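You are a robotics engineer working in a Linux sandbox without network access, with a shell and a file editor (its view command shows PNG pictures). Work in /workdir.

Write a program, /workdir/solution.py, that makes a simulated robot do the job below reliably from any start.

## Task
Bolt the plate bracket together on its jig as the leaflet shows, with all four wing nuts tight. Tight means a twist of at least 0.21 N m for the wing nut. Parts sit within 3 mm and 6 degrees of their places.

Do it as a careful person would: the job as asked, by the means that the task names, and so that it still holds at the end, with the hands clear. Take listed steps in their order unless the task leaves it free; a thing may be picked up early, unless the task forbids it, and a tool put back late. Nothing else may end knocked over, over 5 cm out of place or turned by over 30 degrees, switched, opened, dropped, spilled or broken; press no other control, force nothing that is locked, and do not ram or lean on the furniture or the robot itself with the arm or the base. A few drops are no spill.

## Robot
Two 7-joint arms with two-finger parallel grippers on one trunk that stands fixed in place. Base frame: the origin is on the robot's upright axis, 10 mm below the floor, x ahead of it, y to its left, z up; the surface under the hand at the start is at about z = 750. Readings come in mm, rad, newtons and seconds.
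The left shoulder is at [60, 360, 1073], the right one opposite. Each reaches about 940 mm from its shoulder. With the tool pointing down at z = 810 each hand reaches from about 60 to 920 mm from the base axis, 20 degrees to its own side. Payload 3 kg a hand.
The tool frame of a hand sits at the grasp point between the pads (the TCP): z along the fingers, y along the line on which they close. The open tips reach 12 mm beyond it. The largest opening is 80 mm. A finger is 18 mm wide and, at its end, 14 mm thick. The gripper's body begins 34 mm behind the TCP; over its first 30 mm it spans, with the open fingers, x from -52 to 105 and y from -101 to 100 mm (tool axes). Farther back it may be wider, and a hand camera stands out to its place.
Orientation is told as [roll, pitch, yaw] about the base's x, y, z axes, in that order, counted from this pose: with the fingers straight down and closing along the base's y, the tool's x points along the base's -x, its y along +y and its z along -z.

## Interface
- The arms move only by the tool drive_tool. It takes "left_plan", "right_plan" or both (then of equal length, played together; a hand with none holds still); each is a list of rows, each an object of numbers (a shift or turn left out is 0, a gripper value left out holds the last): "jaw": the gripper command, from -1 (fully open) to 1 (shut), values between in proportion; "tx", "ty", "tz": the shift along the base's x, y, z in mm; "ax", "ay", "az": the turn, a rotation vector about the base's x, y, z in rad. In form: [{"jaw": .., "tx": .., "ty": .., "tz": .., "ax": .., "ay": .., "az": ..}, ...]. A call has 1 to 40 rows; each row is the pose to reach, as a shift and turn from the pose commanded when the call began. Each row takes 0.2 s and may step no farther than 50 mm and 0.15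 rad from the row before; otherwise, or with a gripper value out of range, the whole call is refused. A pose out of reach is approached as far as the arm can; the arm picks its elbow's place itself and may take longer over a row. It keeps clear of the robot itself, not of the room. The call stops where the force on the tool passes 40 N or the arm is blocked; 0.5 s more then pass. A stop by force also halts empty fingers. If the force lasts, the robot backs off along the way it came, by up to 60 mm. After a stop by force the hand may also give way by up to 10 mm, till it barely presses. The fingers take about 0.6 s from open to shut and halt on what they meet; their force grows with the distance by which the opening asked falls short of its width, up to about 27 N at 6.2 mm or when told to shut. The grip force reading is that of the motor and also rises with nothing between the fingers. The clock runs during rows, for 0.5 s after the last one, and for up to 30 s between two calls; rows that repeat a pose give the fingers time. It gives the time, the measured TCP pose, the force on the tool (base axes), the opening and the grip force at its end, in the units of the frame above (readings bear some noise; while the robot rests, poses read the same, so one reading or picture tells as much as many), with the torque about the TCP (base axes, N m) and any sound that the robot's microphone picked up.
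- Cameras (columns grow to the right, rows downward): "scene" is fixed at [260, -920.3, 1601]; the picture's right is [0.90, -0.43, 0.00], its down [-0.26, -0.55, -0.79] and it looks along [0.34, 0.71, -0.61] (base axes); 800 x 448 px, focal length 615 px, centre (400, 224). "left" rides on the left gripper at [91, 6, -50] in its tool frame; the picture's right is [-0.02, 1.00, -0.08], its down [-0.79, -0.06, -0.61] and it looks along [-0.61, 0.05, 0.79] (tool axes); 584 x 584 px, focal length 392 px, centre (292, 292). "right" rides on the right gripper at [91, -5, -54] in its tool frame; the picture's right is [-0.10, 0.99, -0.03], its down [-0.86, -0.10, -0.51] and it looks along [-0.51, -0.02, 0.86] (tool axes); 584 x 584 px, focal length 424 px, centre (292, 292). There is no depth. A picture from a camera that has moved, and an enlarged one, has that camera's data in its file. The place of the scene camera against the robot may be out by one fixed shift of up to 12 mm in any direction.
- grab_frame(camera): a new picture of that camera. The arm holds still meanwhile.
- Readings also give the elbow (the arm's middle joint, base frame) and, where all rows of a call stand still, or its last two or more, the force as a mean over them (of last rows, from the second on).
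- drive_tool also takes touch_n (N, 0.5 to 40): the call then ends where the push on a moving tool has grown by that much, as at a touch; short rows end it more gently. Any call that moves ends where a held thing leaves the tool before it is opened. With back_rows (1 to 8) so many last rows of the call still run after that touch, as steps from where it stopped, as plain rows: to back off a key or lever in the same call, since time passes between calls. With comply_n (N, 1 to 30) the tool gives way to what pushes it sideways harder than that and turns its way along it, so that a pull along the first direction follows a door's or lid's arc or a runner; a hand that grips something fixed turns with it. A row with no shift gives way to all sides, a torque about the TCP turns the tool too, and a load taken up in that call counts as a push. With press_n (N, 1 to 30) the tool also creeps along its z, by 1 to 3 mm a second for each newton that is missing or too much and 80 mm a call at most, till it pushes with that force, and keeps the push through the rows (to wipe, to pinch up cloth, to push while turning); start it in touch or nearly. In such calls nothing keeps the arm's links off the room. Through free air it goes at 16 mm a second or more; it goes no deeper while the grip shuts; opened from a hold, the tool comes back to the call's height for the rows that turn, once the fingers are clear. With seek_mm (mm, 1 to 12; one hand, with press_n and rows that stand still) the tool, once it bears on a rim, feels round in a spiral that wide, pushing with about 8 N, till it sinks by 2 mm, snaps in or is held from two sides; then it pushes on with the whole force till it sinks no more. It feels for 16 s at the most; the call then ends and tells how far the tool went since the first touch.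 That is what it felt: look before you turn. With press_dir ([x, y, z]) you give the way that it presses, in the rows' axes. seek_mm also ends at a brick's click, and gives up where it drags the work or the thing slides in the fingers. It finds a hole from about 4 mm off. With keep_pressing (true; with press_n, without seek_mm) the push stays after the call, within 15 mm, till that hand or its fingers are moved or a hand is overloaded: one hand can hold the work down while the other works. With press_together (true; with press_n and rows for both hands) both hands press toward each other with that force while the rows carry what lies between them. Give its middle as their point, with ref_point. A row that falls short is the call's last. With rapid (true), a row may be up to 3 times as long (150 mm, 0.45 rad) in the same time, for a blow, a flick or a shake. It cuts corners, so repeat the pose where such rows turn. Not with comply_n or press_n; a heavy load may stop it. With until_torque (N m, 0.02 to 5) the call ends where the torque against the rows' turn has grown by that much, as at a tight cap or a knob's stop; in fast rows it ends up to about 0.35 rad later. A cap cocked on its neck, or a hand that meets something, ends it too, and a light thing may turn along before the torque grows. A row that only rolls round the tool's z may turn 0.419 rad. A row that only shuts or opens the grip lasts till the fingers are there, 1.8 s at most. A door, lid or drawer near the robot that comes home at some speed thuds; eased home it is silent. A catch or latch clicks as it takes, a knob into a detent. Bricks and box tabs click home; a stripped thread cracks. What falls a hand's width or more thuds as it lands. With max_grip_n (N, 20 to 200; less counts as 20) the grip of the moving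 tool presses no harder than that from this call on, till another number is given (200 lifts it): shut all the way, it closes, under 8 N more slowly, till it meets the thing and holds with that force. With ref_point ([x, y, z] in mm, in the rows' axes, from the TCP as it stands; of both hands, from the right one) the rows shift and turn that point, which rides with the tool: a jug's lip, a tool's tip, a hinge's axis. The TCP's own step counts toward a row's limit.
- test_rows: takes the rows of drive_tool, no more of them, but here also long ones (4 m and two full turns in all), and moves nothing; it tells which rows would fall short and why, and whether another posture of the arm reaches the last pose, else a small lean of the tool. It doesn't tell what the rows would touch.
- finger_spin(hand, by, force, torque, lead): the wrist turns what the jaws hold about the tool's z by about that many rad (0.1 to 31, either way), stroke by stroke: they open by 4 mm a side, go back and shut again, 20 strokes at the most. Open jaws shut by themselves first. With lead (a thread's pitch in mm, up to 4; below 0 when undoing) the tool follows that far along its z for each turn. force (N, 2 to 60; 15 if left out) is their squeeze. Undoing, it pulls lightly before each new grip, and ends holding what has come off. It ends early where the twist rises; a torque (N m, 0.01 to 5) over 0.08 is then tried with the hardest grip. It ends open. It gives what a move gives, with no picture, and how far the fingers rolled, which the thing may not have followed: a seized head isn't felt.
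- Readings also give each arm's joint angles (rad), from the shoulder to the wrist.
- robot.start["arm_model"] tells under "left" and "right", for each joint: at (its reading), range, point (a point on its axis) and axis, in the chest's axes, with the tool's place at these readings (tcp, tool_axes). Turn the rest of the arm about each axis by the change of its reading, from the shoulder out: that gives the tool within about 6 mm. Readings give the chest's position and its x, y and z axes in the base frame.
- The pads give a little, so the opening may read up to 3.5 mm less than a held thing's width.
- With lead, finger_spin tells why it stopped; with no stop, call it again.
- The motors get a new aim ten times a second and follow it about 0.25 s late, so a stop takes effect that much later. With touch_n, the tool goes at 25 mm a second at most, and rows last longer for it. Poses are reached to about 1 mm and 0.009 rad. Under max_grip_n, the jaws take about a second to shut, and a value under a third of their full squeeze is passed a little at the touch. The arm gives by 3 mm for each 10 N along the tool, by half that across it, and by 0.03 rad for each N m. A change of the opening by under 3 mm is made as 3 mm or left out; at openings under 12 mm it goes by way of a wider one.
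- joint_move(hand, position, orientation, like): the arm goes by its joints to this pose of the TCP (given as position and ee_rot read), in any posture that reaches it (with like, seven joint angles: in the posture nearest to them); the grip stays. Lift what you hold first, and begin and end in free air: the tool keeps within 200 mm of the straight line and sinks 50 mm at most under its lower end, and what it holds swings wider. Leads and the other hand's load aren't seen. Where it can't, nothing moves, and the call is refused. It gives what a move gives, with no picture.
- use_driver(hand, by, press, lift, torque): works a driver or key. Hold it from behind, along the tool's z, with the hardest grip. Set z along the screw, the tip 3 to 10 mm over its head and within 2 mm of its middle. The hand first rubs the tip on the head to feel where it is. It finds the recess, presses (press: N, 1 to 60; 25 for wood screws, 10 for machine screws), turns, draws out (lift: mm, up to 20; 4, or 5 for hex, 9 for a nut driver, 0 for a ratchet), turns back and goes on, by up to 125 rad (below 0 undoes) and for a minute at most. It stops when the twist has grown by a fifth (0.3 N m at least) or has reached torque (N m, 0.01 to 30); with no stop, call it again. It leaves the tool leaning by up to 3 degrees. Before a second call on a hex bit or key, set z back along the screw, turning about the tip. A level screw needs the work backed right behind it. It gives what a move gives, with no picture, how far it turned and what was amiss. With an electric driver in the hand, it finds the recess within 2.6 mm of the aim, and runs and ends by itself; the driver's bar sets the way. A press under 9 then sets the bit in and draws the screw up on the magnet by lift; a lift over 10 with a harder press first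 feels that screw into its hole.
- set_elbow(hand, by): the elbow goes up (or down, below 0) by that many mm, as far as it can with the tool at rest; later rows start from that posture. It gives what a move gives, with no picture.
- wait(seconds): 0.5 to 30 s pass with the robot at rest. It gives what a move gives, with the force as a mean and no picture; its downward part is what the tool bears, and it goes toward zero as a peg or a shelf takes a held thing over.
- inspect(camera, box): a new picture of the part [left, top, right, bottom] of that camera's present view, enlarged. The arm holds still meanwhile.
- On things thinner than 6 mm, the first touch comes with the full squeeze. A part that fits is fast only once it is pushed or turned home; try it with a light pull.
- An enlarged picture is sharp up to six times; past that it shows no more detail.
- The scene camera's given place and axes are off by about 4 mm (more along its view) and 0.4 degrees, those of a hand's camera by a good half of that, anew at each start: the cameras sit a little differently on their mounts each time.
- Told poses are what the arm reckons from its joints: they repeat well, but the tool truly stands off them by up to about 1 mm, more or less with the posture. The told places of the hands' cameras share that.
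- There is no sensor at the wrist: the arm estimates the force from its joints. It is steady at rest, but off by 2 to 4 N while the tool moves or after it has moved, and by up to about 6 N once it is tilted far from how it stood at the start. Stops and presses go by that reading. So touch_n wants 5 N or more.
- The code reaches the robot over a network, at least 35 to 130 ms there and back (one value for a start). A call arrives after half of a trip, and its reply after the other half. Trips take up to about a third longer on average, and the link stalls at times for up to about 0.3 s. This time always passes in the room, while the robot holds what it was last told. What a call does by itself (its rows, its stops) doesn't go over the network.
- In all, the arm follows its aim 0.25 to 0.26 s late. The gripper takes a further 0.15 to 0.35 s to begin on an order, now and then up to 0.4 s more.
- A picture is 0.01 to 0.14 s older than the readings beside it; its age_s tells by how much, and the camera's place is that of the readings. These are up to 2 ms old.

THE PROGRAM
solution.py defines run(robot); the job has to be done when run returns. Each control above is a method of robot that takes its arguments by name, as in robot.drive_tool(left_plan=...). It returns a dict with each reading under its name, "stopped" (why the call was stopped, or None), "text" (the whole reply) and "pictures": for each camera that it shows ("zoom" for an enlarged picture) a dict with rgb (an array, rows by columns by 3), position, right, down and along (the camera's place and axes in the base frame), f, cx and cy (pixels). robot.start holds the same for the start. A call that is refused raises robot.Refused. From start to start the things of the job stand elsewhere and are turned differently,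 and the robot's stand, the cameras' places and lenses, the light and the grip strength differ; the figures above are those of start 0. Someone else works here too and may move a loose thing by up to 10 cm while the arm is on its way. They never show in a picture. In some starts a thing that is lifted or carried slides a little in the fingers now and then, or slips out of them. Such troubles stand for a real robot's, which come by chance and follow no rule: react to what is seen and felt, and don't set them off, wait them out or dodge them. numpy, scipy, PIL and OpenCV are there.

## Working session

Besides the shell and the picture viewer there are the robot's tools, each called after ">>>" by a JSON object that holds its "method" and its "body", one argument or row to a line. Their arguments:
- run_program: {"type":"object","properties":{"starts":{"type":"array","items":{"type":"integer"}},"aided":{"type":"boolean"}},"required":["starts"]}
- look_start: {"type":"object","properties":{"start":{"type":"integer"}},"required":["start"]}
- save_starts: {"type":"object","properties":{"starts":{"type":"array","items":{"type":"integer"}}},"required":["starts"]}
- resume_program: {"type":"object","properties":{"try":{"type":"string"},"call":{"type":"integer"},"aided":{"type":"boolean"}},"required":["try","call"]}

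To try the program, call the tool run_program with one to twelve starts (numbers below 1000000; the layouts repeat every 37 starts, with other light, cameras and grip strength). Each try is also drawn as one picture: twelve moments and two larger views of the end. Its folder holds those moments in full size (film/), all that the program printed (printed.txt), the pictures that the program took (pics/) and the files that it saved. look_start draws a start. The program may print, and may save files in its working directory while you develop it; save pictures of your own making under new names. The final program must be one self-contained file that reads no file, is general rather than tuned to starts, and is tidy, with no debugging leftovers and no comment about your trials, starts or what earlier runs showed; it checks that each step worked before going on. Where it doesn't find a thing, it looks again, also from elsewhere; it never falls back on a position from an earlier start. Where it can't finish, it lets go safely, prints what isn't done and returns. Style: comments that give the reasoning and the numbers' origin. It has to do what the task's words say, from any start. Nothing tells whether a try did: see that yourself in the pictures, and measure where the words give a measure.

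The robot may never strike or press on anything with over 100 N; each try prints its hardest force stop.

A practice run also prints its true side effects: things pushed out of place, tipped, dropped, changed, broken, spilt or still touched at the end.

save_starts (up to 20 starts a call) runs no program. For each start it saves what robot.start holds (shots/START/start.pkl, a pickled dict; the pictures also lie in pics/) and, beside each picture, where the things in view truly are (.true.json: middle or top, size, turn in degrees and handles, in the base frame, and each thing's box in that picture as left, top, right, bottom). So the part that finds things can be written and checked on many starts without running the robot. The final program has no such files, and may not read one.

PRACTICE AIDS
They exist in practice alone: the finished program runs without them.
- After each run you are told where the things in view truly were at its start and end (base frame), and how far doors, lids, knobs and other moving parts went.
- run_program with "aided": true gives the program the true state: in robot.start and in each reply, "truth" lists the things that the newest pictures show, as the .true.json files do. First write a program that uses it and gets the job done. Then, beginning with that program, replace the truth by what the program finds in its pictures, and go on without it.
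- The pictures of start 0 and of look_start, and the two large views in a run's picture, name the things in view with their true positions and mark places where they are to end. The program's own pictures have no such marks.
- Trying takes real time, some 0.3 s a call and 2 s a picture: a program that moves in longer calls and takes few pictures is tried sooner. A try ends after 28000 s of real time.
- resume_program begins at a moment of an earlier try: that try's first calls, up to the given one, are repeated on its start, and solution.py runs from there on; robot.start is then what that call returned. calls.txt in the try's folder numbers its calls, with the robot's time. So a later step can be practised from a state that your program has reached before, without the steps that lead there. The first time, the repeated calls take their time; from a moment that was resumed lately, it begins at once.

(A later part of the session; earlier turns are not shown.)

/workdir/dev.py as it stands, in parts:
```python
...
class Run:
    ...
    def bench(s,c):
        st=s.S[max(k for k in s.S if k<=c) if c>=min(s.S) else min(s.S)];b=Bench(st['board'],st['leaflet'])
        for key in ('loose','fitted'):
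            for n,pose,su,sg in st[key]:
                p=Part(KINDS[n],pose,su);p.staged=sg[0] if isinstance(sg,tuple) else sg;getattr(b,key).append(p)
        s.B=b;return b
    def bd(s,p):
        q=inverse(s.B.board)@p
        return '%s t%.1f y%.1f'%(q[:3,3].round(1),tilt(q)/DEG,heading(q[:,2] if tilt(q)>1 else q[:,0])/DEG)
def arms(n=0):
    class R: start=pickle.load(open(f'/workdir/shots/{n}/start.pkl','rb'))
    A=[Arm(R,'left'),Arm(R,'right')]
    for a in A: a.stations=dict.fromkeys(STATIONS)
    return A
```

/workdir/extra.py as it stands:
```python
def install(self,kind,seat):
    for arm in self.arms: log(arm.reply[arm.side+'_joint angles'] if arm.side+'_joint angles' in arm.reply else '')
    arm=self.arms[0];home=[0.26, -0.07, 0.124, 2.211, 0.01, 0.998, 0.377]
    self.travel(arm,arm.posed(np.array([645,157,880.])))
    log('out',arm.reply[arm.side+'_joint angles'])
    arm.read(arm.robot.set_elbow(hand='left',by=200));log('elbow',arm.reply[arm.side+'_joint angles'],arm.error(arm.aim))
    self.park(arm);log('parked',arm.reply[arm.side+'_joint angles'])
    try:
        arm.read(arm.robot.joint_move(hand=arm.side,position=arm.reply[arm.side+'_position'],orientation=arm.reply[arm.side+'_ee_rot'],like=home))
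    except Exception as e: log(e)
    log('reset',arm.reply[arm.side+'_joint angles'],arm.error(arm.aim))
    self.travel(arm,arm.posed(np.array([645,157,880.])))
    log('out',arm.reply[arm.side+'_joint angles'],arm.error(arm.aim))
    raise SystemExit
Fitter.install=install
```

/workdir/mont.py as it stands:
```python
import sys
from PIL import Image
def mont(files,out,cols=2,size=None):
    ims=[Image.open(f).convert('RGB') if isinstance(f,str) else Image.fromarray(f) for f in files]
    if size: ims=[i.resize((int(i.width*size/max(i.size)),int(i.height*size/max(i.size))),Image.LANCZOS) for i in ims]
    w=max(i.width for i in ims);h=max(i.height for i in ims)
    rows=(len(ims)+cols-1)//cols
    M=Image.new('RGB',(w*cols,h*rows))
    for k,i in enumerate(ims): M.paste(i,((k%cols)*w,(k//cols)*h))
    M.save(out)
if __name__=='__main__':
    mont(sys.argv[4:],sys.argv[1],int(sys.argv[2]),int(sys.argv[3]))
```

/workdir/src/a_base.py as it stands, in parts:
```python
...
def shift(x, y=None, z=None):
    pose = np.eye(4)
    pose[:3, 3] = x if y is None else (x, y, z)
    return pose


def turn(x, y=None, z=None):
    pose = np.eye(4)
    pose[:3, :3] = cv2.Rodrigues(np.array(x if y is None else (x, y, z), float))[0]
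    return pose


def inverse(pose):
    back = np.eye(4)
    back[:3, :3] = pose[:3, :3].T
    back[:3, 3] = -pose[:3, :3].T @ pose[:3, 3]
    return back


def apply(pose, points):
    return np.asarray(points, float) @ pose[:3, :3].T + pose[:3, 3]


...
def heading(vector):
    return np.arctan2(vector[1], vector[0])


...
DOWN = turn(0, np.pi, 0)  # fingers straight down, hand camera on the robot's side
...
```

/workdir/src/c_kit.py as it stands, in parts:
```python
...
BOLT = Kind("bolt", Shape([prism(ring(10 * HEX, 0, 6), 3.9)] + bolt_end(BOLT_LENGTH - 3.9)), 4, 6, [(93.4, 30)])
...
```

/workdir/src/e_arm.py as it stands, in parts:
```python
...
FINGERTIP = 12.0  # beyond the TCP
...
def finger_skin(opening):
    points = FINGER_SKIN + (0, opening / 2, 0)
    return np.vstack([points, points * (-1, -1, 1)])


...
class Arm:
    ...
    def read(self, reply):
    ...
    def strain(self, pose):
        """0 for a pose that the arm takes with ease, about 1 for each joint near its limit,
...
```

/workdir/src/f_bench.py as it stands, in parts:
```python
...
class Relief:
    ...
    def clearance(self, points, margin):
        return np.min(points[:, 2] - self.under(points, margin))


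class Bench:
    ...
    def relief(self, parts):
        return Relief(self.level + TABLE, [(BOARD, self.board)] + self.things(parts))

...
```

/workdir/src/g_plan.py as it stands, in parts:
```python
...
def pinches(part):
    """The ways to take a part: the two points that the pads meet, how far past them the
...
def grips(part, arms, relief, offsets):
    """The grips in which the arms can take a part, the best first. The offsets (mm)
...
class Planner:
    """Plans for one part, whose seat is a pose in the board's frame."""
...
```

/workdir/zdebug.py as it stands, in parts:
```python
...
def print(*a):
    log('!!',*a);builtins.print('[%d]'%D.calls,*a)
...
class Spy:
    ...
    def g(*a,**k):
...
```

```bash
cd /workdir && cat src/h_look.py src/j_run.py
```

```text
# ---------------------------------------------------------------------------
# Moving about and looking. One arm works while the other waits aside.
# ---------------------------------------------------------------------------

CRUISE = 70.0  # over the board: just above the finished bracket, so that nothing can fall far


class Lookout:
    def __init__(self, robot):
        self.arms = [Arm(robot, "left"), Arm(robot, "right")]
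        self.out = set(self.arms)  # the arms that aren't parked
        self.rounds = 0
        # Until the jig is found, only the table's height is known (the task gives it to 10 mm).
        self.bench = Bench(shift(700, 0, 765), shift(1000, 0, 765))

    def aloft(self, arm, pose):
        """The pose, raised till the hand and its load clear all parts and the leaflet."""
        points = apply(pose, arm.outline())
        lift = max(0, self.bench.level + CRUISE - points[:, 2].min(), 5 - self.bench.bare.clearance(points, 10))
        return shift(0, 0, lift) @ pose

    def travel(self, arm, goal, opening=None):
        """Go to above a pose, turning the way that keeps the wrist within its range."""
        for other in self.out - {arm}:
            self.park(other)
        self.cruise(arm, goal, opening)
        if arm.twisted:
            self.park(arm)
            self.cruise(arm, goal, opening)

    def cruise(self, arm, goal, opening=None):
        self.out.add(arm)
        start, end = (np.r_[self.aloft(arm, pose)[:3, 3], np.append(*arm.attitude(pose))] for pose in (arm.aim, goal))
        way = end - start
        swing = np.linalg.norm(way[3:] + (0, 0, 0, arm.bearing(end[:3]) - arm.bearing(start[:3])))
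        path = [self.aloft(arm, arm.posed(step[:3], step[3:6], step[6]))
                for step in np.linspace(start, end, int(2 + max(np.linalg.norm(way[:3]) / 40, swing / 0.125)))]
        stopped = arm.drive(path, opening, rest=2)
        if stopped:
            raise Setback(f"the {arm.side} arm was stopped on its way: {stopped}")
        if np.abs(arm.error(path[-1]) / AIM_STEP).max() > 6:
            arm.aim = arm.pose
            raise Setback(f"the {arm.side} arm fell short of a pose")

    def park(self, arm):
        x, y, _ = arm.shoulder
        self.cruise(arm, arm.posed(np.array([x + 380, 1.6 * y, self.bench.level + 260])))
        if abs(arm.joints[2]) > 0.8:  # here it has room to swing back
            arm.untwist()
        self.out.discard(arm)

    def viewpoints(self, arm, point, depth, leans=(0, 15, 30), angles=(15, 30, 42)):
        """Poses of the tool, with costs, whose camera sees a point that lies the depth
        beyond the TCP. The tool leans outward; the angles are those of the line of sight."""
        eye, found = arm.mount[:3, 3], []
        for lean, roll, angle in itertools.product(leans, YAWS[::2], angles):
            pose = (shift(point) @ turn(0, 0, arm.bearing(point)) @ turn(0, -lean * DEG, 0) @ roll @ DOWN
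                    @ shift((depth - eye[2]) * np.tan(angle * DEG) - eye[0], 0, -depth))
            cost = arm.strain(pose) + abs(lean) / 50
            if np.isfinite(cost) and self.aloft(arm, pose)[2, 3] < pose[2, 3] + 1:
                found.append((cost, pose))
        return found

    def go_to_see(self, arm, points, depth, earlier=(), part=None, **limits):
        """Go where the camera has the points in free sight, from another side than the earlier eyes."""
        middle = np.mean(points, 0)
        things = [(shape, inverse(pose)) for shape, pose in self.bench.things(self.bench.parts(without=part))
                  if np.linalg.norm(apply(pose, shape.middle) - middle) < shape.radius + 50]
        things.append((BOARD, inverse(self.bench.board)))

        def drawback(option):
            cost, pose = option
            eye = apply(pose, arm.mount[:3, 3])
            sight = unit(eye - middle)
            hidden = np.any([shape.hides(apply(back, points), apply(back, eye)) for shape, back in things], 0)
            apart = min([np.arccos(min(1, sight @ unit(other - middle))) for other in earlier], default=np.pi)
            return (cost + arm.effort(pose) / 4 + 6 * hidden.mean() + np.interp(sight[2], (0.5, 0.8), (2, 0))
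                    + np.interp(apart / DEG, (0, 25, 40), (6, 1, 0)))

        options = self.viewpoints(arm, middle, depth, **limits) or self.viewpoints(arm, middle, 2 * depth, **limits)
        if not options:
            raise Setback(f"the {arm.side} camera can't be brought to see a place")
        self.travel(arm, min(options, key=drawback)[1], None if arm.load else 70)

    def close_up(self, arm, points, margin, part=None):
        """An enlarged picture that knows which of the fitted bolts and nuts block it."""
        view = arm.look(points, margin)
        view.screens += [(other.shape, other.pose) for other in self.bench.fitted
                         if other.kind in (BOLT, NUT) and other is not part]
        return view

    def measure(self, arm, shape, guess, doubt, part=None):
        """A thing's pose from two close views, or None if it isn't within 8 mm of the guess."""
        eyes, good = [], []
        while len(good) < 2:
            if len(eyes) == len(good) + 2 + bool(good):
                return None
            points = apply(guess, (shape.corners[::4] + shape.middle) / 2) + 2 * UP
            self.go_to_see(arm, points, 95 + shape.radius, eyes, part)
            view = self.close_up(arm, apply(guess, shape.corners), 14, part)
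            eyes.append(view.eye)
            # One view leaves the distance open: the second is searched along that line of sight.
            shifts = (np.outer(np.arange(-25, 25, 0.5), unit(good[0].eye - points.mean(0))) if good else grid(8, 0.8))
            guesses = [about(apply(guess, shape.middle), turn(0, 0, share * doubt[5])) @ guess
                       for share in (0, -0.5, 0.5, -1, 1)]
            flat_doubt = np.multiply(doubt, (1, 1, 0.3, 1, 1, 1))
            pose, support = search([view], shape, guesses, shifts, flat_doubt)
            if part and 0.3 < support < 0.75:
                spans = (0.15,) if part.kind.rests_level(guess) else (0.6, 0.15)
                pose, support = tumble([view], shape, pose, flat_doubt, spans)
            if support > SEEN:
                guess = pose
                good.append(view)
        pose, support = fit(good, shape, guess, doubt)
        if part and support < 0.7:
            pose, support = tumble(good, shape, pose, doubt, (0.15,))
        return pose if support > SEEN else None

    def locate(self, arm, part):
        """Measure where a loose part lies. If it is gone, it is struck off the list."""
        lean = 0.03 if tilt(part.pose) < 3 * DEG else 0.2
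        doubt = (3, 3, 3, lean, lean, 0.03 if part.kind in SHEETS else 0.2)
        pose = self.measure(arm, part.shape, part.pose, doubt, part)
        if pose is None or not self.bench.settle(part, pose):
            self.bench.loose.remove(part)
            raise Setback(f"no {part.kind.name} is where one was seen")

    def calibrate(self, arm, shape, guess):
        """Correct the camera's mount by six views of a landmark; gives the middle of its top."""
        point = apply(guess, shape.middle)
        options = [pose for cost, pose in self.viewpoints(arm, point, 120, (-25, -10, 5, 20, 35)) if cost < 1.4]

        def difference(one, other):  # leans count most: only they show the error along the tool
            return (np.linalg.norm(one[:3, 0] - other[:3, 0]) + 2.5 * np.linalg.norm(one[:3, 2] - other[:3, 2])
                    + np.linalg.norm(apply(inverse(one), point) - apply(inverse(other), point)) / 200)

        chosen = sorted(options, key=arm.effort)[:1]
        while 0 < len(chosen) < 6:
            chosen.append(max(options, key=lambda pose: min(difference(pose, other) for other in chosen)))
        views, sightings = [], []
        for pose in sorted(chosen, key=lambda pose: arm.attitude(pose)[1]):
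            self.travel(arm, pose, 70)
            view = arm.look(point, 34)
            pose, support = search([view], shape, [guess], grid(20, 0.8), (5, 5, 2, 0.001, 0.001, 0.03))
            if support > SEEN:
                views.append(view)
                sightings.append(pose)
        if len(views) < 4:
            raise Setback(f"the {arm.side} camera didn't find its landmark")
        correction, point, misses = calibrate(views, shape, sightings)
        if np.median(np.abs(misses)) > 0.3:
            raise Setback(f"the {arm.side} camera's views of its landmark disagree")
        arm.correction = arm.correction @ correction
        return point

    def find_jig(self, arm):
        """The board's rough pose, looked for all over the table and from several places."""
        doubt = (8, 8, 4, 0.002, 0.002, 0.1)
        for x, y in ((540, 150), (540, -50), (540, 350), (440, 150), (680, 150)):
            self.travel(arm, shift(x, y, self.bench.level + 320) @ DOWN, 80)
            view = arm.look((x + 200, y, self.bench.level), 1000)
            guesses = [shift(x + 180, y, z) @ turn(0, 0, yaw * DEG) for yaw in range(-16, 17, 2) for z in (742, 756)]
            pose, support = search([view], JIG, guesses, grid(260, 4), doubt, 3, 6)
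            if support > 0.65:
                return pose
        raise Setback("the jig wasn't found")

    def find_bench(self):
        """Find the board and the leaflet, calibrate both cameras and measure the sockets."""
        left, right = self.arms
        board = self.find_jig(left)
        self.bench = Bench(board, board @ shift(110, 0, TABLE))  # the leaflet at its nearest: at the board's edge
        socket = shift(0, min(STATIONS, key=lambda y: np.linalg.norm(apply(board, (0, y, 0)) - left.shoulder)), 0)
        board[:3, 3] += self.calibrate(left, SOCKET, board @ socket) - apply(board @ socket, SOCKET_TOP * UP)
        for y in (0, 100, -60):
            self.travel(left, board @ shift(-140, y, 330) @ turn(0, -8 * DEG, 0) @ DOWN, 80)
            view = left.look(apply(board, (150, 0, 0)), 1000)
            board, _ = fit([view], JIG, board, (2, 2, 0.05, 1e-5, 1e-5, 0.1), 3)
            guesses = [board @ shift(200, 0, TABLE) @ turn(0, 0, yaw * DEG) for yaw in np.arange(-30, 30, 1.5)]
            pose, support = search([view], LEAFLET, guesses, grid(150, 3), (8, 8, 1, 0.002, 0.002, 0.1), 3)
            self.bench = Bench(board, pose if support > SEEN else board @ shift(110, 0, TABLE))
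            if support > SEEN:
                break
        self.measure_sockets(left)
        self.survey(SHEETS, apply(board, (0, 250, 0)))
        self.calibrate(right, WOOD_RING, board @ WOOD_RINGS[-1])
        self.measure_sockets(right)

    def measure_sockets(self, arm):
        """Each arm misjudges its pose by up to 1 mm, so each measures the sockets that it can reach."""
        for y in STATIONS:
            guess = self.bench.board @ shift(0, y, 0)
            distances = {other: np.linalg.norm((guess[:3, 3] - other.shoulder)[:2]) for other in self.arms}
            if arm.side == "left" or distances[arm] <= max(790, min(distances.values())):
                arm.stations[y] = self.measure(arm, SOCKET, guess, (3, 3, 1, 1e-5, 1e-5, 0.003))
                if arm.stations[y] is None:
                    raise Setback("a socket wasn't found")

    def survey(self, kinds, near):
        """Look over the board and the table round it, tile by tile outward from a point,
        till no part of these kinds is missing. Each survey looks from another side."""
        self.rounds += 1
        bench, small = self.bench, kinds is SMALL_PARTS
        half = 75 if small else 150
        middles = ([(x, y, 0) for x in (-190, -45, 100) for y in np.arange(-504, 505, 144)] if small
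                   else [(-70, y, 0) for y in (250, 0, -250)])
        middles.sort(key=lambda middle: np.linalg.norm(apply(bench.board, middle) - near) + 500 * (abs(middle[1]) > 400))
        examined = []
        for middle in middles:
            if not bench.missing(kinds):
                return
            tile = apply(bench.board, middle + grid(half, half))
            arm = min(self.arms, key=lambda arm: np.linalg.norm(tile[4] - arm.shoulder) - 150 * (arm in self.out))
            aside = tile[4] + (turn(0, 0, 2.4 * (self.rounds - 1)) @ (150, 0, 250, 0))[:3]
            try:
                self.go_to_see(arm, tile + 30 * UP, 240 if small else 340, [aside], angles=(24,))
            except Setback:
                continue
            view = arm.look(tile, 15 if small else 50)
            if small:
                self.examine(arm, view, examined)
            else:
                while bench.missing(kinds) and (part := bench.identify_sheet(view, tile[4])):
                    bench.loose.append(part)

    def examine(self, arm, view, examined):
        """Note the washers on the pegs, and enlarge each other place that may hold a part."""
        bench, doubtful = self.bench, []
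        for peg in PEGS if bench.missing([WASHER]) else ():
            guess = bench.board @ peg @ shift(0, 0, PEG_TOP)
            if view.shows(apply(guess, WASHER.shape.corners)).all():
                part = Part(WASHER, *search([view], WASHER.shape, [guess], grid(4, 1), (3, 3, 0.5, 0.01, 0.01, 0.01)))
                if part.support > SEEN:
                    bench.add(part)
        kinds = [kind for kind in SMALL_PARTS if sum(part.kind is kind for part in bench.fitted) < kind.count]
        while (doubtful or bench.missing(kinds)) and (place := bench.clue(view, examined)) is not None:
            examined.append(place)
            close_up = self.close_up(arm, place, 40)
            if part := bench.identify(close_up, place, kinds):
                bench.add(part)
                if not bench.certain(close_up, part) and part in bench.loose:
                    doubtful.append(part)
        for part in doubtful:
            with contextlib.suppress(Setback):
                self.locate(arm, part)


# ---------------------------------------------------------------------------
# The job.
# ---------------------------------------------------------------------------

def steps():
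    """The leaflet's steps: each part's kind and its seat in the board's frame."""
    for y in STATIONS:
        yield BOLT, shift(0, y, SOCKET_FLOOR)
    z = SOCKET_TOP
    for kind in (PLATE, LINER, SPACER, PLATE, WASHER, NUT):
        for y in (0,) if kind in SHEETS else STATIONS:
            yield kind, shift(0, y, z)
        z += kind.height


class Job(Fitter):
    def __init__(self, robot):
        super().__init__(robot)
        self.tight = []
        self.last_seen = None  # where a part was last handled: a search starts there

    def open_steps(self):
        return [(kind, seat) for kind, seat in steps()
                if not any(np.array_equal(part.seat, seat) for part in self.bench.fitted)]

    def arm_at(self, seat):
        """The nearest arm that has measured a seat."""
        arms = [arm for arm in self.arms if seat[1, 3] in arm.stations or len(arm.stations) == len(STATIONS)]
        return min(arms, key=lambda arm: np.linalg.norm(apply(self.bench.board, seat[:3, 3]) - arm.shoulder))

    def choose(self, kind, seat):
        """The part to move next, the arm and the uses to plan for: the easiest
        part of its kind, or else one that lies in the way of those."""
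        parts = [part for part in self.bench.loose if part.kind is kind]
        if not parts:
            raise Setback(f"no loose {kind.name} was found")
        moves = []
        for part in sorted(parts, key=lambda part: (not part.staged, np.linalg.norm(part.middle - self.bench.board[:3, 3]))):
            if np.linalg.norm((part.pose - self.bench.board @ seat)[:3, 3]) < 8:
                return part, self.arm_at(seat)
            moves.append(Planner(self.bench, self.arms, part, seat).move(self.arms))
            if moves[-1].grip and (part.staged or kind in SHEETS):
                return part, moves[-1].grip.arm
        for other in self.bench.loose if not any(move.grip for move in moves) else ():
            if any(0 < np.linalg.norm(other.middle - part.middle) < other.shape.radius + part.shape.radius + 20
                   for part in parts):
                moves.append(Planner(self.bench, self.arms, other, seat).move(self.arms, (SHIFT,)))
        move = min(moves, key=lambda move: move.cost)
        # With no grip at all, a closer look may still show one.
        return move.part, move.grip.arm if move.grip else min(
            self.arms, key=lambda arm: np.linalg.norm(move.part.middle - arm.shoulder))

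    def advance(self):
        """Make one move toward the first open step: find a part, measure it, and fit it or set it down."""
        kind, seat = self.open_steps()[0]
        for kinds in (SHEETS, SMALL_PARTS):
            if self.bench.missing(kinds if self.last_seen is None else set(kinds) & {kind}):
                self.survey(kinds, apply(self.bench.board, (-60, -400, 0)) if self.last_seen is None else self.last_seen)
        part, arm = self.choose(kind, seat)
        self.last_seen = part.middle
        self.locate(arm, part)
        if part.kind is kind and seated(kind, part.pose, self.seat_for(arm, seat)):
            return self.note_fitted(part, seat)
        planner = Planner(self.bench, self.arms, part, seat)
        move = planner.move([arm]) if part.kind is kind else planner.move([arm], (SHIFT,))
        if move.grip is None:
            raise Setback(f"the {part.kind.name} can't be taken as it lies")
        self.pick(part, move.grip)
        if move.use == FIT:
            return self.fit(planner, arm)
        return self.set_down(planner, arm, move.use)

    def recover(self):
        """After a setback: lift the hand clear and empty it."""
        for arm in list(self.out):
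            part = arm.load
            if part and arm.width < 1:
                part.pose, arm.load = arm.pose @ arm.hold, None
                self.last_seen = part.middle
                self.bench.loose.remove(part)
            self.rise(arm)
            if arm.load:
                self.set_down(Planner(self.bench, self.arms, part, self.open_steps()[0][1]), arm, SHIFT)

    def tighten(self):
        """Tighten the next nut, from the middle outward."""
        nut = min((part for part in self.bench.fitted if part.kind is NUT and part not in self.tight),
                  key=lambda part: abs(part.seat[1, 3]))
        arm = self.arm_at(nut.seat)
        for _ in range(10):
            if self.stroke(arm, nut, self.seat_for(arm, nut.seat), 0.1):
                return self.tight.append(nut)
        raise Setback("a wing nut doesn't come tight")

    def persist(self, action, done, tries):
        """Repeat an action till it is done, recovering from its setbacks."""
        troubled = False
        for _ in range(tries):
            try:
                if troubled:
                    self.recover()
                troubled = False
                action()
                if done():
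                    return
            except Setback as setback:
                print(f"Trying again: {setback}.")
                troubled = True
        raise Setback("too many tries have failed")

    def work(self):
        self.persist(self.find_bench, lambda: True, 3)
        while left := len(self.open_steps()):
            self.persist(self.advance, lambda: len(self.open_steps()) < left, 14)
        self.persist(self.tighten, lambda: len(self.tight) == NUT.count, 8)


def run(robot):
    job = Job(robot)
    try:
        job.work()
    except Setback as setback:
        print(f"Giving up: {setback}.")
    for arm in list(job.out):
        job.park(arm)
```

```bash
cd /workdir && cat src/i_job.py zdebug.py dev.py t6.py
```

```text
# ---------------------------------------------------------------------------
# Handling the parts.
# ---------------------------------------------------------------------------

TOUCH = 8.0  # N; the force estimate drifts by up to 4 N in a move
PITCH = 1.0  # of an M6 thread
STRADDLE = 14.0  # an opening just wider than a nut's hub
BACKLASH = 32 * DEG  # fingers that straddle the wings turn so far before their edges meet them
TWIST = 0.40  # N m; the task asks for 0.21, and the estimate is off by up to 0.15


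def seated(kind, pose, seat):
    """Whether a part is on its seat; for a nut, whether it is two turns down its bolt."""
    off = inverse(seat) @ pose
    return (np.linalg.norm(off[:2, 3]) < 2.5 and -2 < off[2, 3] < (4.4 if kind is NUT else 2)
            and abs(off[2, 2]) > np.cos((2 if kind in SHEETS else 5) * DEG)
            and (kind not in SHEETS or abs(off[1, 0]) < 2 * DEG))


class Fitter(Lookout):
    def lower(self, arm, pose, guarded=14.0):
        """Go down to a pose, feeling for a touch on the last part. Gives by how much it fell short."""
        above = shift(0, 0, guarded) @ pose
        if arm.aim[2, 3] > above[2, 3] + 1 and (stopped := arm.drive([above], stride=25, rest=1)):
            raise Setback(f"the {arm.side} arm was stopped on its way down: {stopped}")
        # The force estimate may jump by itself; only a real touch comes again at the same height.
        height = np.inf
        while arm.pose[2, 3] < height - 1 and arm.pose[2, 3] > pose[2, 3] + 0.7:
            height = arm.pose[2, 3]
            if not arm.drive([pose], stride=5, rest=1, touch_n=TOUCH) or self.lost(arm):
                break
        return arm.pose[2, 3] - pose[2, 3]

    def rise(self, arm):
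        """Straight up, slowly while the fingers are beside other things."""
        top = self.aloft(arm, arm.aim)
        steps = [shift(0, 0, lift) @ arm.aim for lift in (3, 9, 20) if arm.aim[2, 3] + lift < top[2, 3]]
        if stopped := arm.drive(steps + [top], stride=25, rest=1):
            raise Setback(f"the {arm.side} arm was stopped on its way up: {stopped}")

    @staticmethod
    def lost(arm):
        return arm.load and arm.width < arm.grip.width - 4.5  # the pads give by up to 3.5 mm

    def pick(self, part, grip):
        arm, name = grip.arm, part.kind.name
        part.failed_grips.append(grip.tool)  # so that a second try is made another way
        self.travel(arm, grip.tool, grip.opening)
        # Someone may have moved the part while the arm was on its way.
        view = self.close_up(arm, apply(part.pose, part.shape.corners), 10)
        pose, support = fit([view], part.shape, part.pose, (1, 1, 1, 0.02, 0.02, 0.02), 1.5)
        if support < 0.4 or np.linalg.norm(apply(pose, part.shape.middle) - part.middle) > 2:
            raise Setback(f"the {name} isn't as it was seen")
        if self.lower(arm, grip.tool) > 2.5:
            raise Setback(f"the fingers met something on their way to the {name}")
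        arm.set_opening(0)
        if not -4 < arm.width - grip.width < 1.5:
            arm.set_opening(grip.opening)
            raise Setback(f"the fingers didn't take the {name} as planned")
        hold = inverse(arm.pose) @ part.pose
        hold[1, 3] -= apply(hold, part.shape.middle)[1]  # the fingers have centred it
        arm.load, arm.grip, arm.hold = part, grip, hold
        self.rise(arm)

    def check_hold(self, arm, also=()):
        """See how the part sits in the fingers. Gives the picture and how far (mm) it has slid."""
        part = arm.load
        if self.lost(arm):
            raise Setback(f"the {part.kind.name} has slipped")
        view = arm.look(np.vstack([apply(arm.pose @ arm.hold, part.shape.corners), *also]), 7)
        # In the tool's frame: the pads leave a part free to slide along them and to swing between them.
        inner = view.seen_from(arm.pose)
        hold, support = fit([inner], part.shape, arm.hold, (0.4, 0.4, 0.5, 0.02, 0.03, 0.1), 1.2)
        if support < 0.7:
            guesses = [about((0, 0, 6), turn(0, angle, 0)) @ arm.hold for angle in np.linspace(-0.4, 0.4, 17)]
            other = search([inner], part.shape, guesses, grid(8, 0.7, (0, 2)), (2, 0.4, 2, 0.05, 0.1, 0.2), 0.7, 8)
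            if other[1] > support + 0.08:
                hold, support = other
        if support < 0.45:
            raise Setback(f"the {part.kind.name} isn't seen in the fingers")
        slid = np.linalg.norm((hold - arm.hold)[:3, 3]) + 20 * np.linalg.norm((hold - arm.hold)[:3, 2])
        arm.hold = hold
        return view, slid

    def let_go(self, arm):
        arm.load.pose = arm.pose @ arm.hold
        arm.set_opening(max(16, arm.grip.width + 2 * PLAY))
        arm.load = None
        self.rise(arm)

    def set_down(self, planner, arm, use):
        """Set the held part down at a free place, and see how it comes to rest."""
        part, guarded = arm.load, 14
        for step in range(2):  # plan again once it is known how the part sits in the fingers
            tool = planner.release(arm.grip, arm.hold, use)[1]
            if tool is None and use == STAND:
                return self.set_down(planner, arm, SHIFT)
            tool = arm.grip.tool if tool is None else tool
            if step == 0 or np.abs(arm.error(self.aloft(arm, tool)) / AIM_STEP).max() > 5:
                self.travel(arm, tool)
            if step == 0:
                try:
                    self.check_hold(arm)
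                except Setback:  # however it hangs there, the touch tells when it is down
                    guarded = 45
        self.lower(arm, tool, guarded)
        self.let_go(arm)
        part.staged, part.failed_grips = True, []
        if part.kind not in SHEETS:
            seen = self.bench.identify(arm.look(part.middle, 40), part.middle, [part.kind])
            if not seen:
                self.bench.loose.remove(part)
                raise Setback(f"the {part.kind.name} isn't where it was let go")
            self.bench.settle(part, seen.pose)

    def seat_for(self, arm, seat):
        """A seat's pose as this arm reckons it: on a socket, or on the line through all four."""
        y, z = seat[1:3, 3]
        if y in arm.stations:
            return arm.stations[y] @ shift(0, 0, z)
        stations = max((other.stations for other in (arm, *self.arms)), key=len)
        slope, middle = np.polyfit(list(stations), [pose[:3, 3] for pose in stations.values()], 1)
        return shift(middle) @ turn(0, 0, heading(slope) - np.pi / 2) @ seat

    def line_up(self, planner, arm):
        """Bring the part 2.5 mm over the socket or the bolts. Gives how far it then has to go down."""
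        kind = arm.load.kind
        tool = planner.release(arm.grip, arm.hold, FIT)[1]
        if tool is None:
            raise Setback(f"the {kind.name} can't be fitted as it is held")
        seat = self.seat_for(arm, planner.seat)
        planned = inverse(self.bench.board @ planner.seat) @ tool @ arm.hold
        entry = (SOCKET_TOP if kind is BOLT else SOCKET_FLOOR + BOLT_LENGTH) - planner.seat[2, 3] - planned[2, 3]
        self.travel(arm, tool)
        if kind is BOLT and (stopped := arm.drive([shift(0, 0, entry + 14) @ tool], stride=25, rest=2)):
            raise Setback(f"the {arm.side} arm was stopped over the socket: {stopped}")
        if kind in SHEETS:
            self.check_hold(arm)
        else:
            # In one picture of both, the camera's errors cancel.
            shape, foot = (SOCKET, 0) if kind is BOLT else (BOLT_TIP, SOCKET_FLOOR)
            guess = seat @ shift(0, 0, foot - planner.seat[2, 3])
            view, slid = self.check_hold(arm, [apply(guess, shape.corners)])
            if slid > 2.5:  # one picture can't tell well how far it slid along the line of sight
                raise Setback(f"the {kind.name} has slid in the fingers")
            view.screens.append((kind.shape, arm.pose @ arm.hold))
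            pose, support = search([view], shape, [guess], grid(2, 0.4), (0.7, 0.7, 0.3, 1e-3, 1e-3, 1e-3), 0.5)
            if support > 0.45:
                seat = shift(pose[:3, 3] - guess[:3, 3]) @ seat
        tool = within_reach(arm, seat @ planned @ inverse(arm.hold))[1]
        tool[:3, 3] += (seat @ planned)[:3, 3] - (tool @ arm.hold)[:3, 3]
        if not np.isfinite(arm.strain(tool) + crowding(planner.relief, tool, tool[None, :3, 3])):
            raise Setback(f"the {kind.name} can't be fitted as it is held")
        if stopped := arm.settle_at(shift(0, 0, entry + 2.5) @ tool):
            raise Setback(f"the {arm.side} arm was stopped over the jig: {stopped}")
        return entry + 2.5

    def insert(self, arm, way):
        """Lower the lined-up part by that many mm, feeling for the hole if it bears on a rim."""
        kind, goal = arm.load.kind, shift(0, 0, -way) @ arm.aim
        # A bolt's head on the socket's rim yields only a few newtons before it is at depth: aim lower.
        deeper = shift(0, 0, -1.5 if kind is BOLT else 0)
        for seek in (False, True):
            if seek:
                arm.drive([arm.aim], rest=2, press_n=6, seek_mm=2.5)
                arm.aim = arm.pose
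            self.lower(arm, deeper @ placed(arm.aim, np.r_[arm.aim[:2, 3], goal[2, 3]]), way + 10)
            # What is 4 mm down its bolts slides the rest of the way by itself.
            if self.lost(arm) or arm.pose[2, 3] - goal[2, 3] < max(1.5, way - 6.5):
                return self.let_go(arm)
        raise Setback(f"the {kind.name} didn't go down onto its seat")

    def start_nut(self, arm, seat):
        """Press the lined-up nut onto its bolt and turn it as far as the wrist goes, then spin
        it down to a turn or two short of its seat. A nut that clamps the light bracket before
        the others are on would let the hand tip it off their bolts."""
        nut = arm.load
        arm.drive([shift(0, 0, -4) @ arm.aim], stride=1, rest=1)  # 0.7 mm of lead-in; the rest gives 2.5 N
        angle = np.ptp(arm.roll_range) - 1.4
        arm.spin(angle, PITCH * angle / (2 * np.pi), 0.3)
        self.let_go(arm)
        nut.pose = placed(nut.pose, apply(seat, (0, 0, 4.9)))
        for _ in range(7):
            if self.stroke(arm, nut, seat, 0.4):
                break

    def stroke(self, arm, nut, seat, step):
        """Turn a nut on by half a turn, in rows of that many rad. Open fingers push against
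        its wings: pinched by their tips, it would slip at 0.2 N m. Gives whether it is tight."""
        def over_wings(roll):
            middle = np.r_[seat[:2, 3], max(nut.pose[2, 3], seat[2, 3]) + NUT.height + 3]
            tool = within_reach(arm, arm.posed(middle + FINGERTIP * UP, roll=roll))[1]
            tool = placed(tool, middle) @ shift(0, 0, -FINGERTIP)
            return tool @ turn(0, 0, wrap(heading(tool[:3, 0]) - heading(nut.pose[:3, 0]), np.pi))

        tool = over_wings(arm.wound_back + 0.2 - np.pi / 2)
        if np.linalg.norm((tool - arm.aim)[:2, 3]) > 3:
            self.travel(arm, tool, STRADDLE)
        arm.spin(arm.attitude(arm.aim)[1] - arm.attitude(tool)[1], opening=STRADDLE)
        view = arm.look(apply(nut.pose, NUT.shape.corners), 10)
        guesses = [placed(yaw @ half, nut.pose[:3, 3]) for yaw in YAWS[:12] for half in (np.eye(4), turn(0, 0, 0.13))]
        pose, support = search([view], NUT.shape, guesses, grid(3, 0.6), (1, 1, 0.5, 0.02, 0.02, 0.1), 0.6)
        if support < 0.45:
            raise Setback("the wing nut isn't seen on its bolt")
        nut.pose = placed(turn(0, 0, heading(pose[:3, 0])), nut.pose[:3, 3])
        tool = over_wings(min(arm.attitude(tool)[1], arm.roll_range[1] - 0.35 - np.pi / 2))
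        arm.settle_at(tool)
        arm.drive([shift(0, 0, -9.5) @ arm.aim], stride=5, rest=2)  # 2 mm short of the hub
        arm.idle_torques.append(arm.torque[2])
        before = arm.attitude(arm.aim)[1]
        end = max(before - np.pi - BACKLASH, arm.roll_range[0] + 0.45)
        tight = False
        while not tight and (angle := arm.attitude(arm.aim)[1] - end) > 0.05:
            arm.spin(angle, 0, step, until_torque=0.3)
            tight = self.wrench(arm)
        turned = max(0, before - arm.attitude(arm.pose)[1] - BACKLASH)
        nut.pose = shift(0, 0, -PITCH * turned / (2 * np.pi)) @ nut.pose @ turn(0, 0, -turned)
        arm.spin(-0.35)
        arm.drive([shift(0, 0, 10) @ arm.aim], stride=5, rest=1)
        return tight

    @staticmethod
    def wrench(arm):
        """While a nut resists, turn on in small steps till it bears the twist, or turns freely again."""
        for _ in range(12):
            twist = arm.torque[2] - np.mean(arm.idle_torques)
            if twist > TWIST or twist < 0.15 or arm.attitude(arm.aim)[1] < arm.roll_range[0] + 0.3:
                break
            arm.spin(3 * DEG)
        return twist > TWIST

    def fit(self, planner, arm):
        """Fit the held part. If one picture doesn't show it on its seat, it stays among the loose ones."""
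        part, seat = arm.load, self.seat_for(arm, planner.seat)
        way = self.line_up(planner, arm)
        part.staged = True
        if part.kind is NUT:
            return self.start_nut(arm, seat)
        self.insert(arm, way)
        part.pose = seat @ turn(0, 0, heading((inverse(seat) @ part.pose)[:3, 0]))
        view = self.close_up(arm, apply(part.pose, part.shape.corners), 10)
        pose, support = fit([view], part.shape, part.pose, (0.5, 0.5, 3, 0.05, 0.05, 0.05), 3)
        if support > SEEN and seated(part.kind, pose, seat):
            self.note_fitted(part, planner.seat)

    def note_fitted(self, part, seat):
        part.seat = seat
        self.bench.loose.remove(part)
        self.bench.fitted.append(part)




# ---- development aids (not part of the final program) ----
import pickle, time, traceback, builtins, base64, zlib
np.set_printoptions(suppress=True, linewidth=220, precision=2)
class D: job=None; depth=0; n=0; calls=0; t0=time.time(); sim=0; log=None; last=None; views=[]; stop=None; state=None
def log(*a):
    if D.log is None: D.log=open('log.txt','w')
    builtins.print('%4d %6.1f'%(D.calls,D.sim),'  '*D.depth,*a,file=D.log,flush=True)
def print(*a):
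    log('!!',*a);builtins.print('[%d]'%D.calls,*a)
def bd(p):
    q=inverse(D.job.bench.board)@p
    return '%s t%.1f y%.1f'%(q[:3,3],tilt(q)/DEG,heading(q[:,0])/DEG)
def tl(arm,p):
    l,r=arm.attitude(p);return '%s %s lean%.0f roll%.0f'%(arm.side[0].upper(),apply(inverse(D.job.bench.board),p[:3,3]),np.linalg.norm(l)/DEG,r/DEG)
def dbg(v,items,name=''):
    im=v.rgb.copy()
    for sh,pose in items:
        P,s,o=v.edge_offsets(sh,pose,0.3)
        for p,k in zip(v.project(P),o):
            cv2.circle(im,(int((p[0]-.5)*16),int((p[1]-.5)*16)),28,(0,255,0) if abs(k)<max(.22,.9*v.pixel_size(pose[:3,3])) else (255,0,0),-1,cv2.LINE_AA,4)
    cv2.putText(im,f'{v.call} {name}',(5,28),0,1,(255,0,255),2);cv2.imwrite(f'd{v.call:04d}.jpg',im[...,::-1])
class Spy:
    def __init__(s,r): s.r=r;s.start=r.start;s.Refused=r.Refused
    def __getattr__(s,n):
        def f(**k):
            D.calls+=1;r=getattr(s.r,n)(**k);D.sim=r.get('time_s',D.sim)
            opts={a:b for a,b in k.items() if not a.endswith('_plan')}
            if n not in ('inspect','grab_frame') and (set(opts)-{'touch_n'} or r['stopped'] or 'sound' in r['text']):
                side=k.get('hand') or ('left' if 'left_plan' in k else 'right')
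                log('.',n,opts,'F',r.get(side+'_wrist_force'),'T',r.get(side+'_torque'),'w',r.get(side+'_width'),'at',apply(inverse(D.job.bench.board),r.get(side+'_position',[0,0,0])),[l[:110] for l in r['text'].split('\n') if not l.startswith(('left_','right_','chest','time_s')) and 'joints allow' not in l] or '')
            return r
        return f
def spy(cls,name,after=None,before=None):
    f=getattr(cls,name)
    def g(*a,**k):
        if before: log(name,before(*a,**k))
        D.depth+=1;t=time.process_time()
        try: r=f(*a,**k)
        finally: D.depth-=1
        if after:
            s=after(r,*a,**k)
            if s is not None: log(name,'->',s,'(%.1fs)'%(time.process_time()-t))
        return r
    setattr(cls,name,g)
_fit=fit
def fit(views,shape,guess,doubt,reach=2.0):
    r=_fit(views,shape,guess,doubt,reach)
    for v in views:
        if hasattr(v,'fits') and (len(views)>1 or r[1]>v.fits.get(id(shape),(0,0,-1))[2]): v.fits[id(shape)]=(shape,v.base@inverse(v.pose)@r[0],r[1])
    return r
def flush(keep=0):
    while len(D.views)>keep:
        v=D.views.pop(0);F=sorted(v.fits.values(),key=lambda e:-e[2]);v.screens=v.screens[:2]
        dbg(v,[e[:2] for k,e in enumerate(F) if k==0 or e[2]>.5],' '.join('%.2f'%e[2] for e in F))
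        POSES[v.call]=(v.focal,v.centre,v.pose,[p for s,p in v.screens],[e[1] for e in F])
POSES={}
def _look(v,*a):
    v.call=D.calls;v.fits={};v.base=v.pose;D.views.append(v);flush(5)
def sup(): return [round(float(e[2]),2) for e in D.views[-1].fits.values()]
def mv(m): return 'none' if m.grip is None else '%s %s at %s cost %.2f grip %.2f %s'%(m.use,m.part.kind.name,bd(m.part.pose),m.cost,m.grip.cost,tl(m.grip.arm,m.grip.tool))
def _hold(s,arm,*a): D.hold=arm.hold;return 'w %.1f'%arm.width
spy(Arm,'look',_look)
spy(Arm,'settle_at',lambda r,a,p:'%s %s'%(a.error(p)[:3],a.error(p)[3:]/DEG))
spy(Bench,'identify',lambda r,b,v,p,k:'%s %s %s'%(apply(inverse(b.board),p),r and r.kind.name+' '+bd(r.pose),sup()))
spy(Bench,'identify_sheet',lambda r,*a:r and '%s %s %.2f'%(r.kind.name,bd(r.pose),r.support))
spy(Planner,'move',lambda r,*a:mv(r))
spy(Lookout,'measure',lambda r,s,arm,*a,**k:'%s %s %s'%(arm.side,None if r is None else bd(r),sup()))
spy(Lookout,'calibrate',lambda r,s,arm,*a:'%s %s %s'%(r,arm.correction[:3,3],rotvec(arm.correction)*1000))
spy(Lookout,'survey',lambda r,s,*a:[k.name for k in s.bench.missing(SHEETS+SMALL_PARTS)],lambda *a:'')
spy(Fitter,'pick',lambda r,s,p,g:'w %.1f hold %s'%(g.arm.width,g.arm.hold[:3,3]),lambda s,p,g:'')
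spy(Fitter,'check_hold',lambda r,s,arm,*a:'%s %s %s'%(apply(arm.hold,arm.load.shape.middle)-apply(D.hold,arm.load.shape.middle),rotvec(arm.hold@inverse(D.hold))/DEG,sup()),_hold)
spy(Fitter,'lower',lambda r,s,arm,p,*a:'%.2f %s'%(r,tl(arm,p)))
spy(Fitter,'line_up',lambda r,s,pl,arm:'part at %s %s'%(bd(arm.pose@arm.hold),sup()))
spy(Fitter,'fit',lambda r,*a:'%s %s'%([bd(e[1]) for e in D.views[-1].fits.values()],sup()))
spy(Fitter,'stroke',lambda r,s,arm,nut,*a:'%s seen %s %s now %s'%(r,[bd(e[1]) for e in D.views[-1].fits.values()],sup(),bd(nut.pose)))
spy(Fitter,'note_fitted',lambda r,s,p,seat:'%s %d real %.0f'%(p.kind.name,len(s.bench.fitted),time.time()-D.t0))
_drive=Arm.drive
def drive(arm,poses,*a,**k):
    s=arm.aim;r=_drive(arm,poses,*a,**k);e=arm.error(poses[-1]);B=inverse(D.job.bench.board)
    if not hasattr(D,'trace'): D.trace=open('trace.txt','w')
    builtins.print(D.calls,'%.1f'%D.sim,arm.side[0],'at',apply(B,arm.pose[:3,3]).round(1),'r%.0f'%(arm.attitude(arm.pose)[1]/DEG),'step',(poses[-1]-s)[:3,3].round(1),'err',e[:3].round(1),(e[3:]/DEG).round(1),'F',arm.force,arm.torque[2],'w',arm.width,'q',arm.joints.round(1),'STOP' if r else '',file=D.trace,flush=True)
    return r
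Arm.drive=drive
KINDS={k.name:k for k in SHEETS+SMALL_PARTS}
def snapshot(j):
    b=j.bench;P=lambda L:[(p.kind.name,p.pose,p.support,(p.staged,p.seat)) for p in L]
    return dict(board=b.board,leaflet=b.fixtures[1][1],loose=P(b.loose),fitted=P(b.fitted),arms=[(a.correction,a.stations,a.aim,a.mount,a in j.out) for a in j.arms])
def restore(j,s):
    j.bench=Bench(s['board'],s['leaflet'])
    for key in ('loose','fitted'):
        for n,pose,su,st in s[key]:
            p=Part(KINDS[n],pose,su);p.staged,p.seat=st if isinstance(st,tuple) else (st,list(_steps())[len(j.bench.fitted)][1] if key=='fitted' else None);getattr(j.bench,key).append(p)
    j.out=set();j.last_seen=s['board'][:3,3]
    for a,e in zip(j.arms,s['arms']):
        a.correction,a.stations,a.aim,a.mount,o=e
        a.easy_posture=[0.2,-0.1,0.1,2.2,0,1,0.3]
        if o: j.out.add(a)
STATES={}
def _choose(j,kind=NUT,seat=np.eye(4)):
    STATES[D.calls]=snapshot(j)
    if D.stop and D.stop(j,kind,seat): raise SystemExit
    return '%s %s'%(kind.name,seat[1:3,3])
spy(Job,'choose',None,_choose)
spy(Job,'tighten',None,_choose)
spy(Job,'__init__',lambda r,j,*a:setattr(D,'job',j))
_run=run;_steps=steps
def run(robot):
    global steps
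    if D.state:
        s=pickle.loads(zlib.decompress(base64.b64decode(D.state)));D.calls=s['call']
        Fitter.find_bench=lambda j:restore(j,s)
    try: _run(Spy(robot))
    except SystemExit: pass
    except Exception: print(traceback.format_exc()[-700:])
    flush();pickle.dump((STATES,POSES),open('states.pkl','wb'))
    print('fitted',len(D.job.bench.fitted),'real %.0f'%(time.time()-D.t0))
from scipy.spatial import cKDTree
import glob,pickle,sys,json,time
exec(''.join(open(f).read() for f in sorted(glob.glob('/workdir/src/[a-y]_*.py'))))
from mont import mont
np.set_printoptions(suppress=True,linewidth=200,precision=3)
def draw(v,items,im=None):
    im=v.rgb.copy() if im is None else im
    for sh,pose in items:
        P,s,o=v.edge_offsets(sh,pose,0.3)
        for p,k in zip(v.project(P),o):
            cv2.circle(im,(int((p[0]-.5)*16),int((p[1]-.5)*16)),20,(0,255,0) if abs(k)<max(.22,.9*v.pixel_size(pose[:3,3])) else (255,0,0),-1,cv2.LINE_AA,4)
    return im
def plan_view(v,c,half,s=15,grid=5,frame=np.eye(4)):
    g=(np.arange(2*half*s)+.5)/s-half
    X,Y=np.meshgrid(g,-g)
    im=sample(v.rgb,v.project(apply(shift(c)@frame,np.stack([X,Y,0*X],-1))))
    ov=im.copy()
    if grid:
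      for k in range(-(half//grid)*grid,half+1,grid):
        i=int((k+half)*s);cv2.line(ov,(i,0),(i,9999),(255,0,0));cv2.line(ov,(0,i),(9999,i),(255,0,0))
      im=cv2.addWeighted(im,.7,ov,.3,0)
      for k in range(-(half//grid)*grid,half+1,grid):
        i=int((k+half)*s);cv2.putText(im,str(k),(i,10),0,.35,(255,255,0));cv2.putText(im,str(-k),(0,i),0,.35,(255,255,0))
    return im
def fitdims(views,make,x,pose,doubt,its=4,reach=0.5):
    x=np.array(x,float)
    pose,s=fit(views,make(x),pose,doubt,2.0)
    for it in range(its):
        sh=make(x);pose,s=fit(views,sh,pose,doubt,0.8)
        A=[];B=[]
        alts=[make(x+0.002*e) for e in np.eye(len(x))]
        for v in views:
            P,S,O=edge_equations(v,sh,pose,reach)
            Pl=apply(inverse(pose),P)
            cols=[np.sum(((al.points[cKDTree(al.points).query(Pl)[1]]-Pl)@pose[:3,:3].T).clip(-.004,.004)*S,1)/0.002 for al in alts]
            A.append(np.c_[S,np.cross(P-pose[:3,3],S),np.array(cols).T]);B.append(O)
        A=np.vstack(A);B=np.concatenate(B)
        d=np.linalg.solve(A.T@A+np.diag(1/np.r_[doubt,np.ones(len(x))]**2),A.T@B)
        x+=d[6:];pose=shift(d[:3])@about(pose[:3,3],turn(d[3:6]))@pose
    return x,pose,s
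def mkview(t):
    v=View.__new__(View);v.rgb,v.focal,v.centre,v.pose,f=t;v.screens=[(FINGER,p) for p in f];return v
def load(n,run='010'):
    B,VS=pickle.load(open(f'runs/{run}_start{n}/V.pkl','rb'));return B,{k:mkview(t) for k,t in VS.items()}
import os
KINDS={k.name:k for k in SHEETS+SMALL_PARTS}
class Run:
    def __init__(s,name):
        s.dir=glob.glob(f'/workdir/runs/{name}')[0];s.S,s.P=pickle.load(open(s.dir+'/states.pkl','rb'))
        s.files=sorted(glob.glob(s.dir+'/pics/*zoom*.png')+glob.glob(s.dir+'/pics/*zoom*.jpg'),key=lambda f:int(os.path.basename(f).split('_')[0]));s.calls=sorted(s.P)
    def view(s,c):
        f,ce,p,fi,_=s.P[c]
        return mkview((cv2.imread(s.files[s.calls.index(c)])[...,::-1].copy(),f,ce,p,fi))
    def bench(s,c):
        st=s.S[max(k for k in s.S if k<=c) if c>=min(s.S) else min(s.S)];b=Bench(st['board'],st['leaflet'])
        for key in ('loose','fitted'):
            for n,pose,su,sg in st[key]:
                p=Part(KINDS[n],pose,su);p.staged=sg[0] if isinstance(sg,tuple) else sg;getattr(b,key).append(p)
        s.B=b;return b
    def bd(s,p):
        q=inverse(s.B.board)@p
        return '%s t%.1f y%.1f'%(q[:3,3].round(1),tilt(q)/DEG,heading(q[:,2] if tilt(q)>1 else q[:,0])/DEG)
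def arms(n=0):
    class R: start=pickle.load(open(f'/workdir/shots/{n}/start.pkl','rb'))
    A=[Arm(R,'left'),Arm(R,'right')]
    for a in A: a.stations=dict.fromkeys(STATIONS)
    return A
exec(open('/workdir/dev.py').read())
r=Run('011_start3');b=r.bench(225);A=arms(3)
p=[p for p in b.loose if p.kind is BOLT][0]
t=time.time();m=Planner(b,A,p,shift(0,90,17.8)).move(A);print(m.use,m.cost,m.grip and m.grip.width,time.time()-t)
b.loose=[];b.fitted=[]
for c in r.calls:
    v=r.view(c)
    if v.eye[2]-b.level>330 and 30<c<45:
        t=time.time()
        while p:=b.identify_sheet(v,apply(b.board,(-70,250,0))): b.loose.append(p);print(c,p.kind.name,r.bd(p.pose),p.support,time.time()-t)
        print(time.time()-t)
    elif 50<c<140 and v.pixel_size(v.on_level(np.array(v.rgb.shape[:2])/2,b.level))>.2:
        ex=[]
        while (pl:=b.clue(v,ex)) is not None: ex.append(pl)
        print(c,[apply(inverse(b.board),e)[:2].round().astype(int).tolist() for e in ex])
```

```bash
cd /workdir && echo 'D.stop=lambda j,k,s: D.sim>4000' > extra.py && cat > t7.py <<'E'
exec(open('/workdir/dev.py').read())
r=Run('011_start3');b=r.bench(225);A=arms(3)
p=[p for p in b.loose if p.kind is BOLT][0]
print(r.bd(p.pose),apply(inverse(b.board),p.middle),[ (q.kind.name,r.bd(q.pose)) for q in b.loose if np.linalg.norm(q.middle-p.middle)<120])
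pl=Planner(b,A,p,shift(0,90,17.8))
for off in ((0,),(-7,-4,4,7)):
    G=grips(p,A,pl.relief,off);print(len(G),[(round(g.cost,1),g.width,g.uses) for g in G[:5]])
for pinch in pinches(p):
    line=pinch.ends[1]-pinch.ends[0];width=np.linalg.norm(line[:2])
    for play in (4,2):
        opening=max(14,round(width+2*play));sweep=np.vstack([finger_skin(round(width)),finger_skin(opening)])
        tool=shift(pinch.ends.mean(0))@turn(0,0,heading(line)-np.pi/2)@DOWN@shift(0,0,pinch.bite-FINGERTIP)
        print(width,play,pl.relief.clearance(apply(tool,sweep),round(play/2)),[a.strain(tool) for a in A],[a.strain(tool@turn(0,0,np.pi)) for a in A])
print(len(pl.spots))
E
python3 t7.py
```

```text
[-244.5 -299.    -2.6] t95.2 y-73.9 [-239.127 -317.519   -4.308] [('wing nut', '[-211.3 -364.1    6.5] t90.2 y-159.9'), ('wing nut', '[-196.2 -276.4    6.6] t90.5 y159.4'), ('wing nut', '[-206.2 -364.    17.3] t89.4 y-159.1'), ('bolt', '[-244.5 -299.    -2.6] t95.2 y-73.9'), ('wing nut', '[-198.2 -271.6   13.8] t91.2 y158.3')]
0 []
0 []
6.000000000000032 4 -11.086276003920261 [inf, np.float64(0.0)] [np.float64(0.0), inf]
6.000000000000032 2 -11.085543582045261 [inf, np.float64(0.0)] [np.float64(0.0), inf]
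6.000000000000032 4 -9.185142521355488 [inf, np.float64(0.0)] [np.float64(0.0), inf]
6.000000000000032 2 -9.184654240105488 [inf, np.float64(0.0)] [np.float64(0.0), inf]
6.000000000000032 4 -10.266319594964443 [inf, np.float64(0.0)] [np.float64(0.0), inf]
6.000000000000032 2 -10.265831313714443 [inf, np.float64(0.0)] [np.float64(0.0), inf]
11.499999999999982 4 -7.742962738314304 [inf, np.float64(0.0)] [np.float64(0.0), inf]
11.499999999999982 2 -7.741986175814304 [inf, np.float64(0.0)] [np.float64(0.0), inf]
38.6404239367465 4 -26.941196228445847 [np.float64(0.0), np.float64(0.0)] [np.float64(0.0), np.float64(0.0)]
38.6404239367465 2 -16.072543884695847 [np.float64(0.0), np.float64(0.0)] [np.float64(0.0), np.float64(0.0)]
168
```

```bash
cd /workdir && ls runs/011_start3/*.jpg | wc -l; grep -n "bolt \[-24" runs/011_start3/log.txt | head -5; grep -n "\-244" runs/011_start3/log.txt | head -5
```

```text
117
135: 199  320.4    identify -> [-244.6  -308.9     8.07] bolt [-244.49 -298.96   -3.24] t95.2 y24.9 [np.float64(0.67), np.float64(0.52), np.float64(0.29), np.float64(0.35)] (0.4s)
135: 199  320.4    identify -> [-244.6  -308.9     8.07] bolt [-244.49 -298.96   -3.24] t95.2 y24.9 [np.float64(0.67), np.float64(0.52), np.float64(0.29), np.float64(0.35)] (0.4s)
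```

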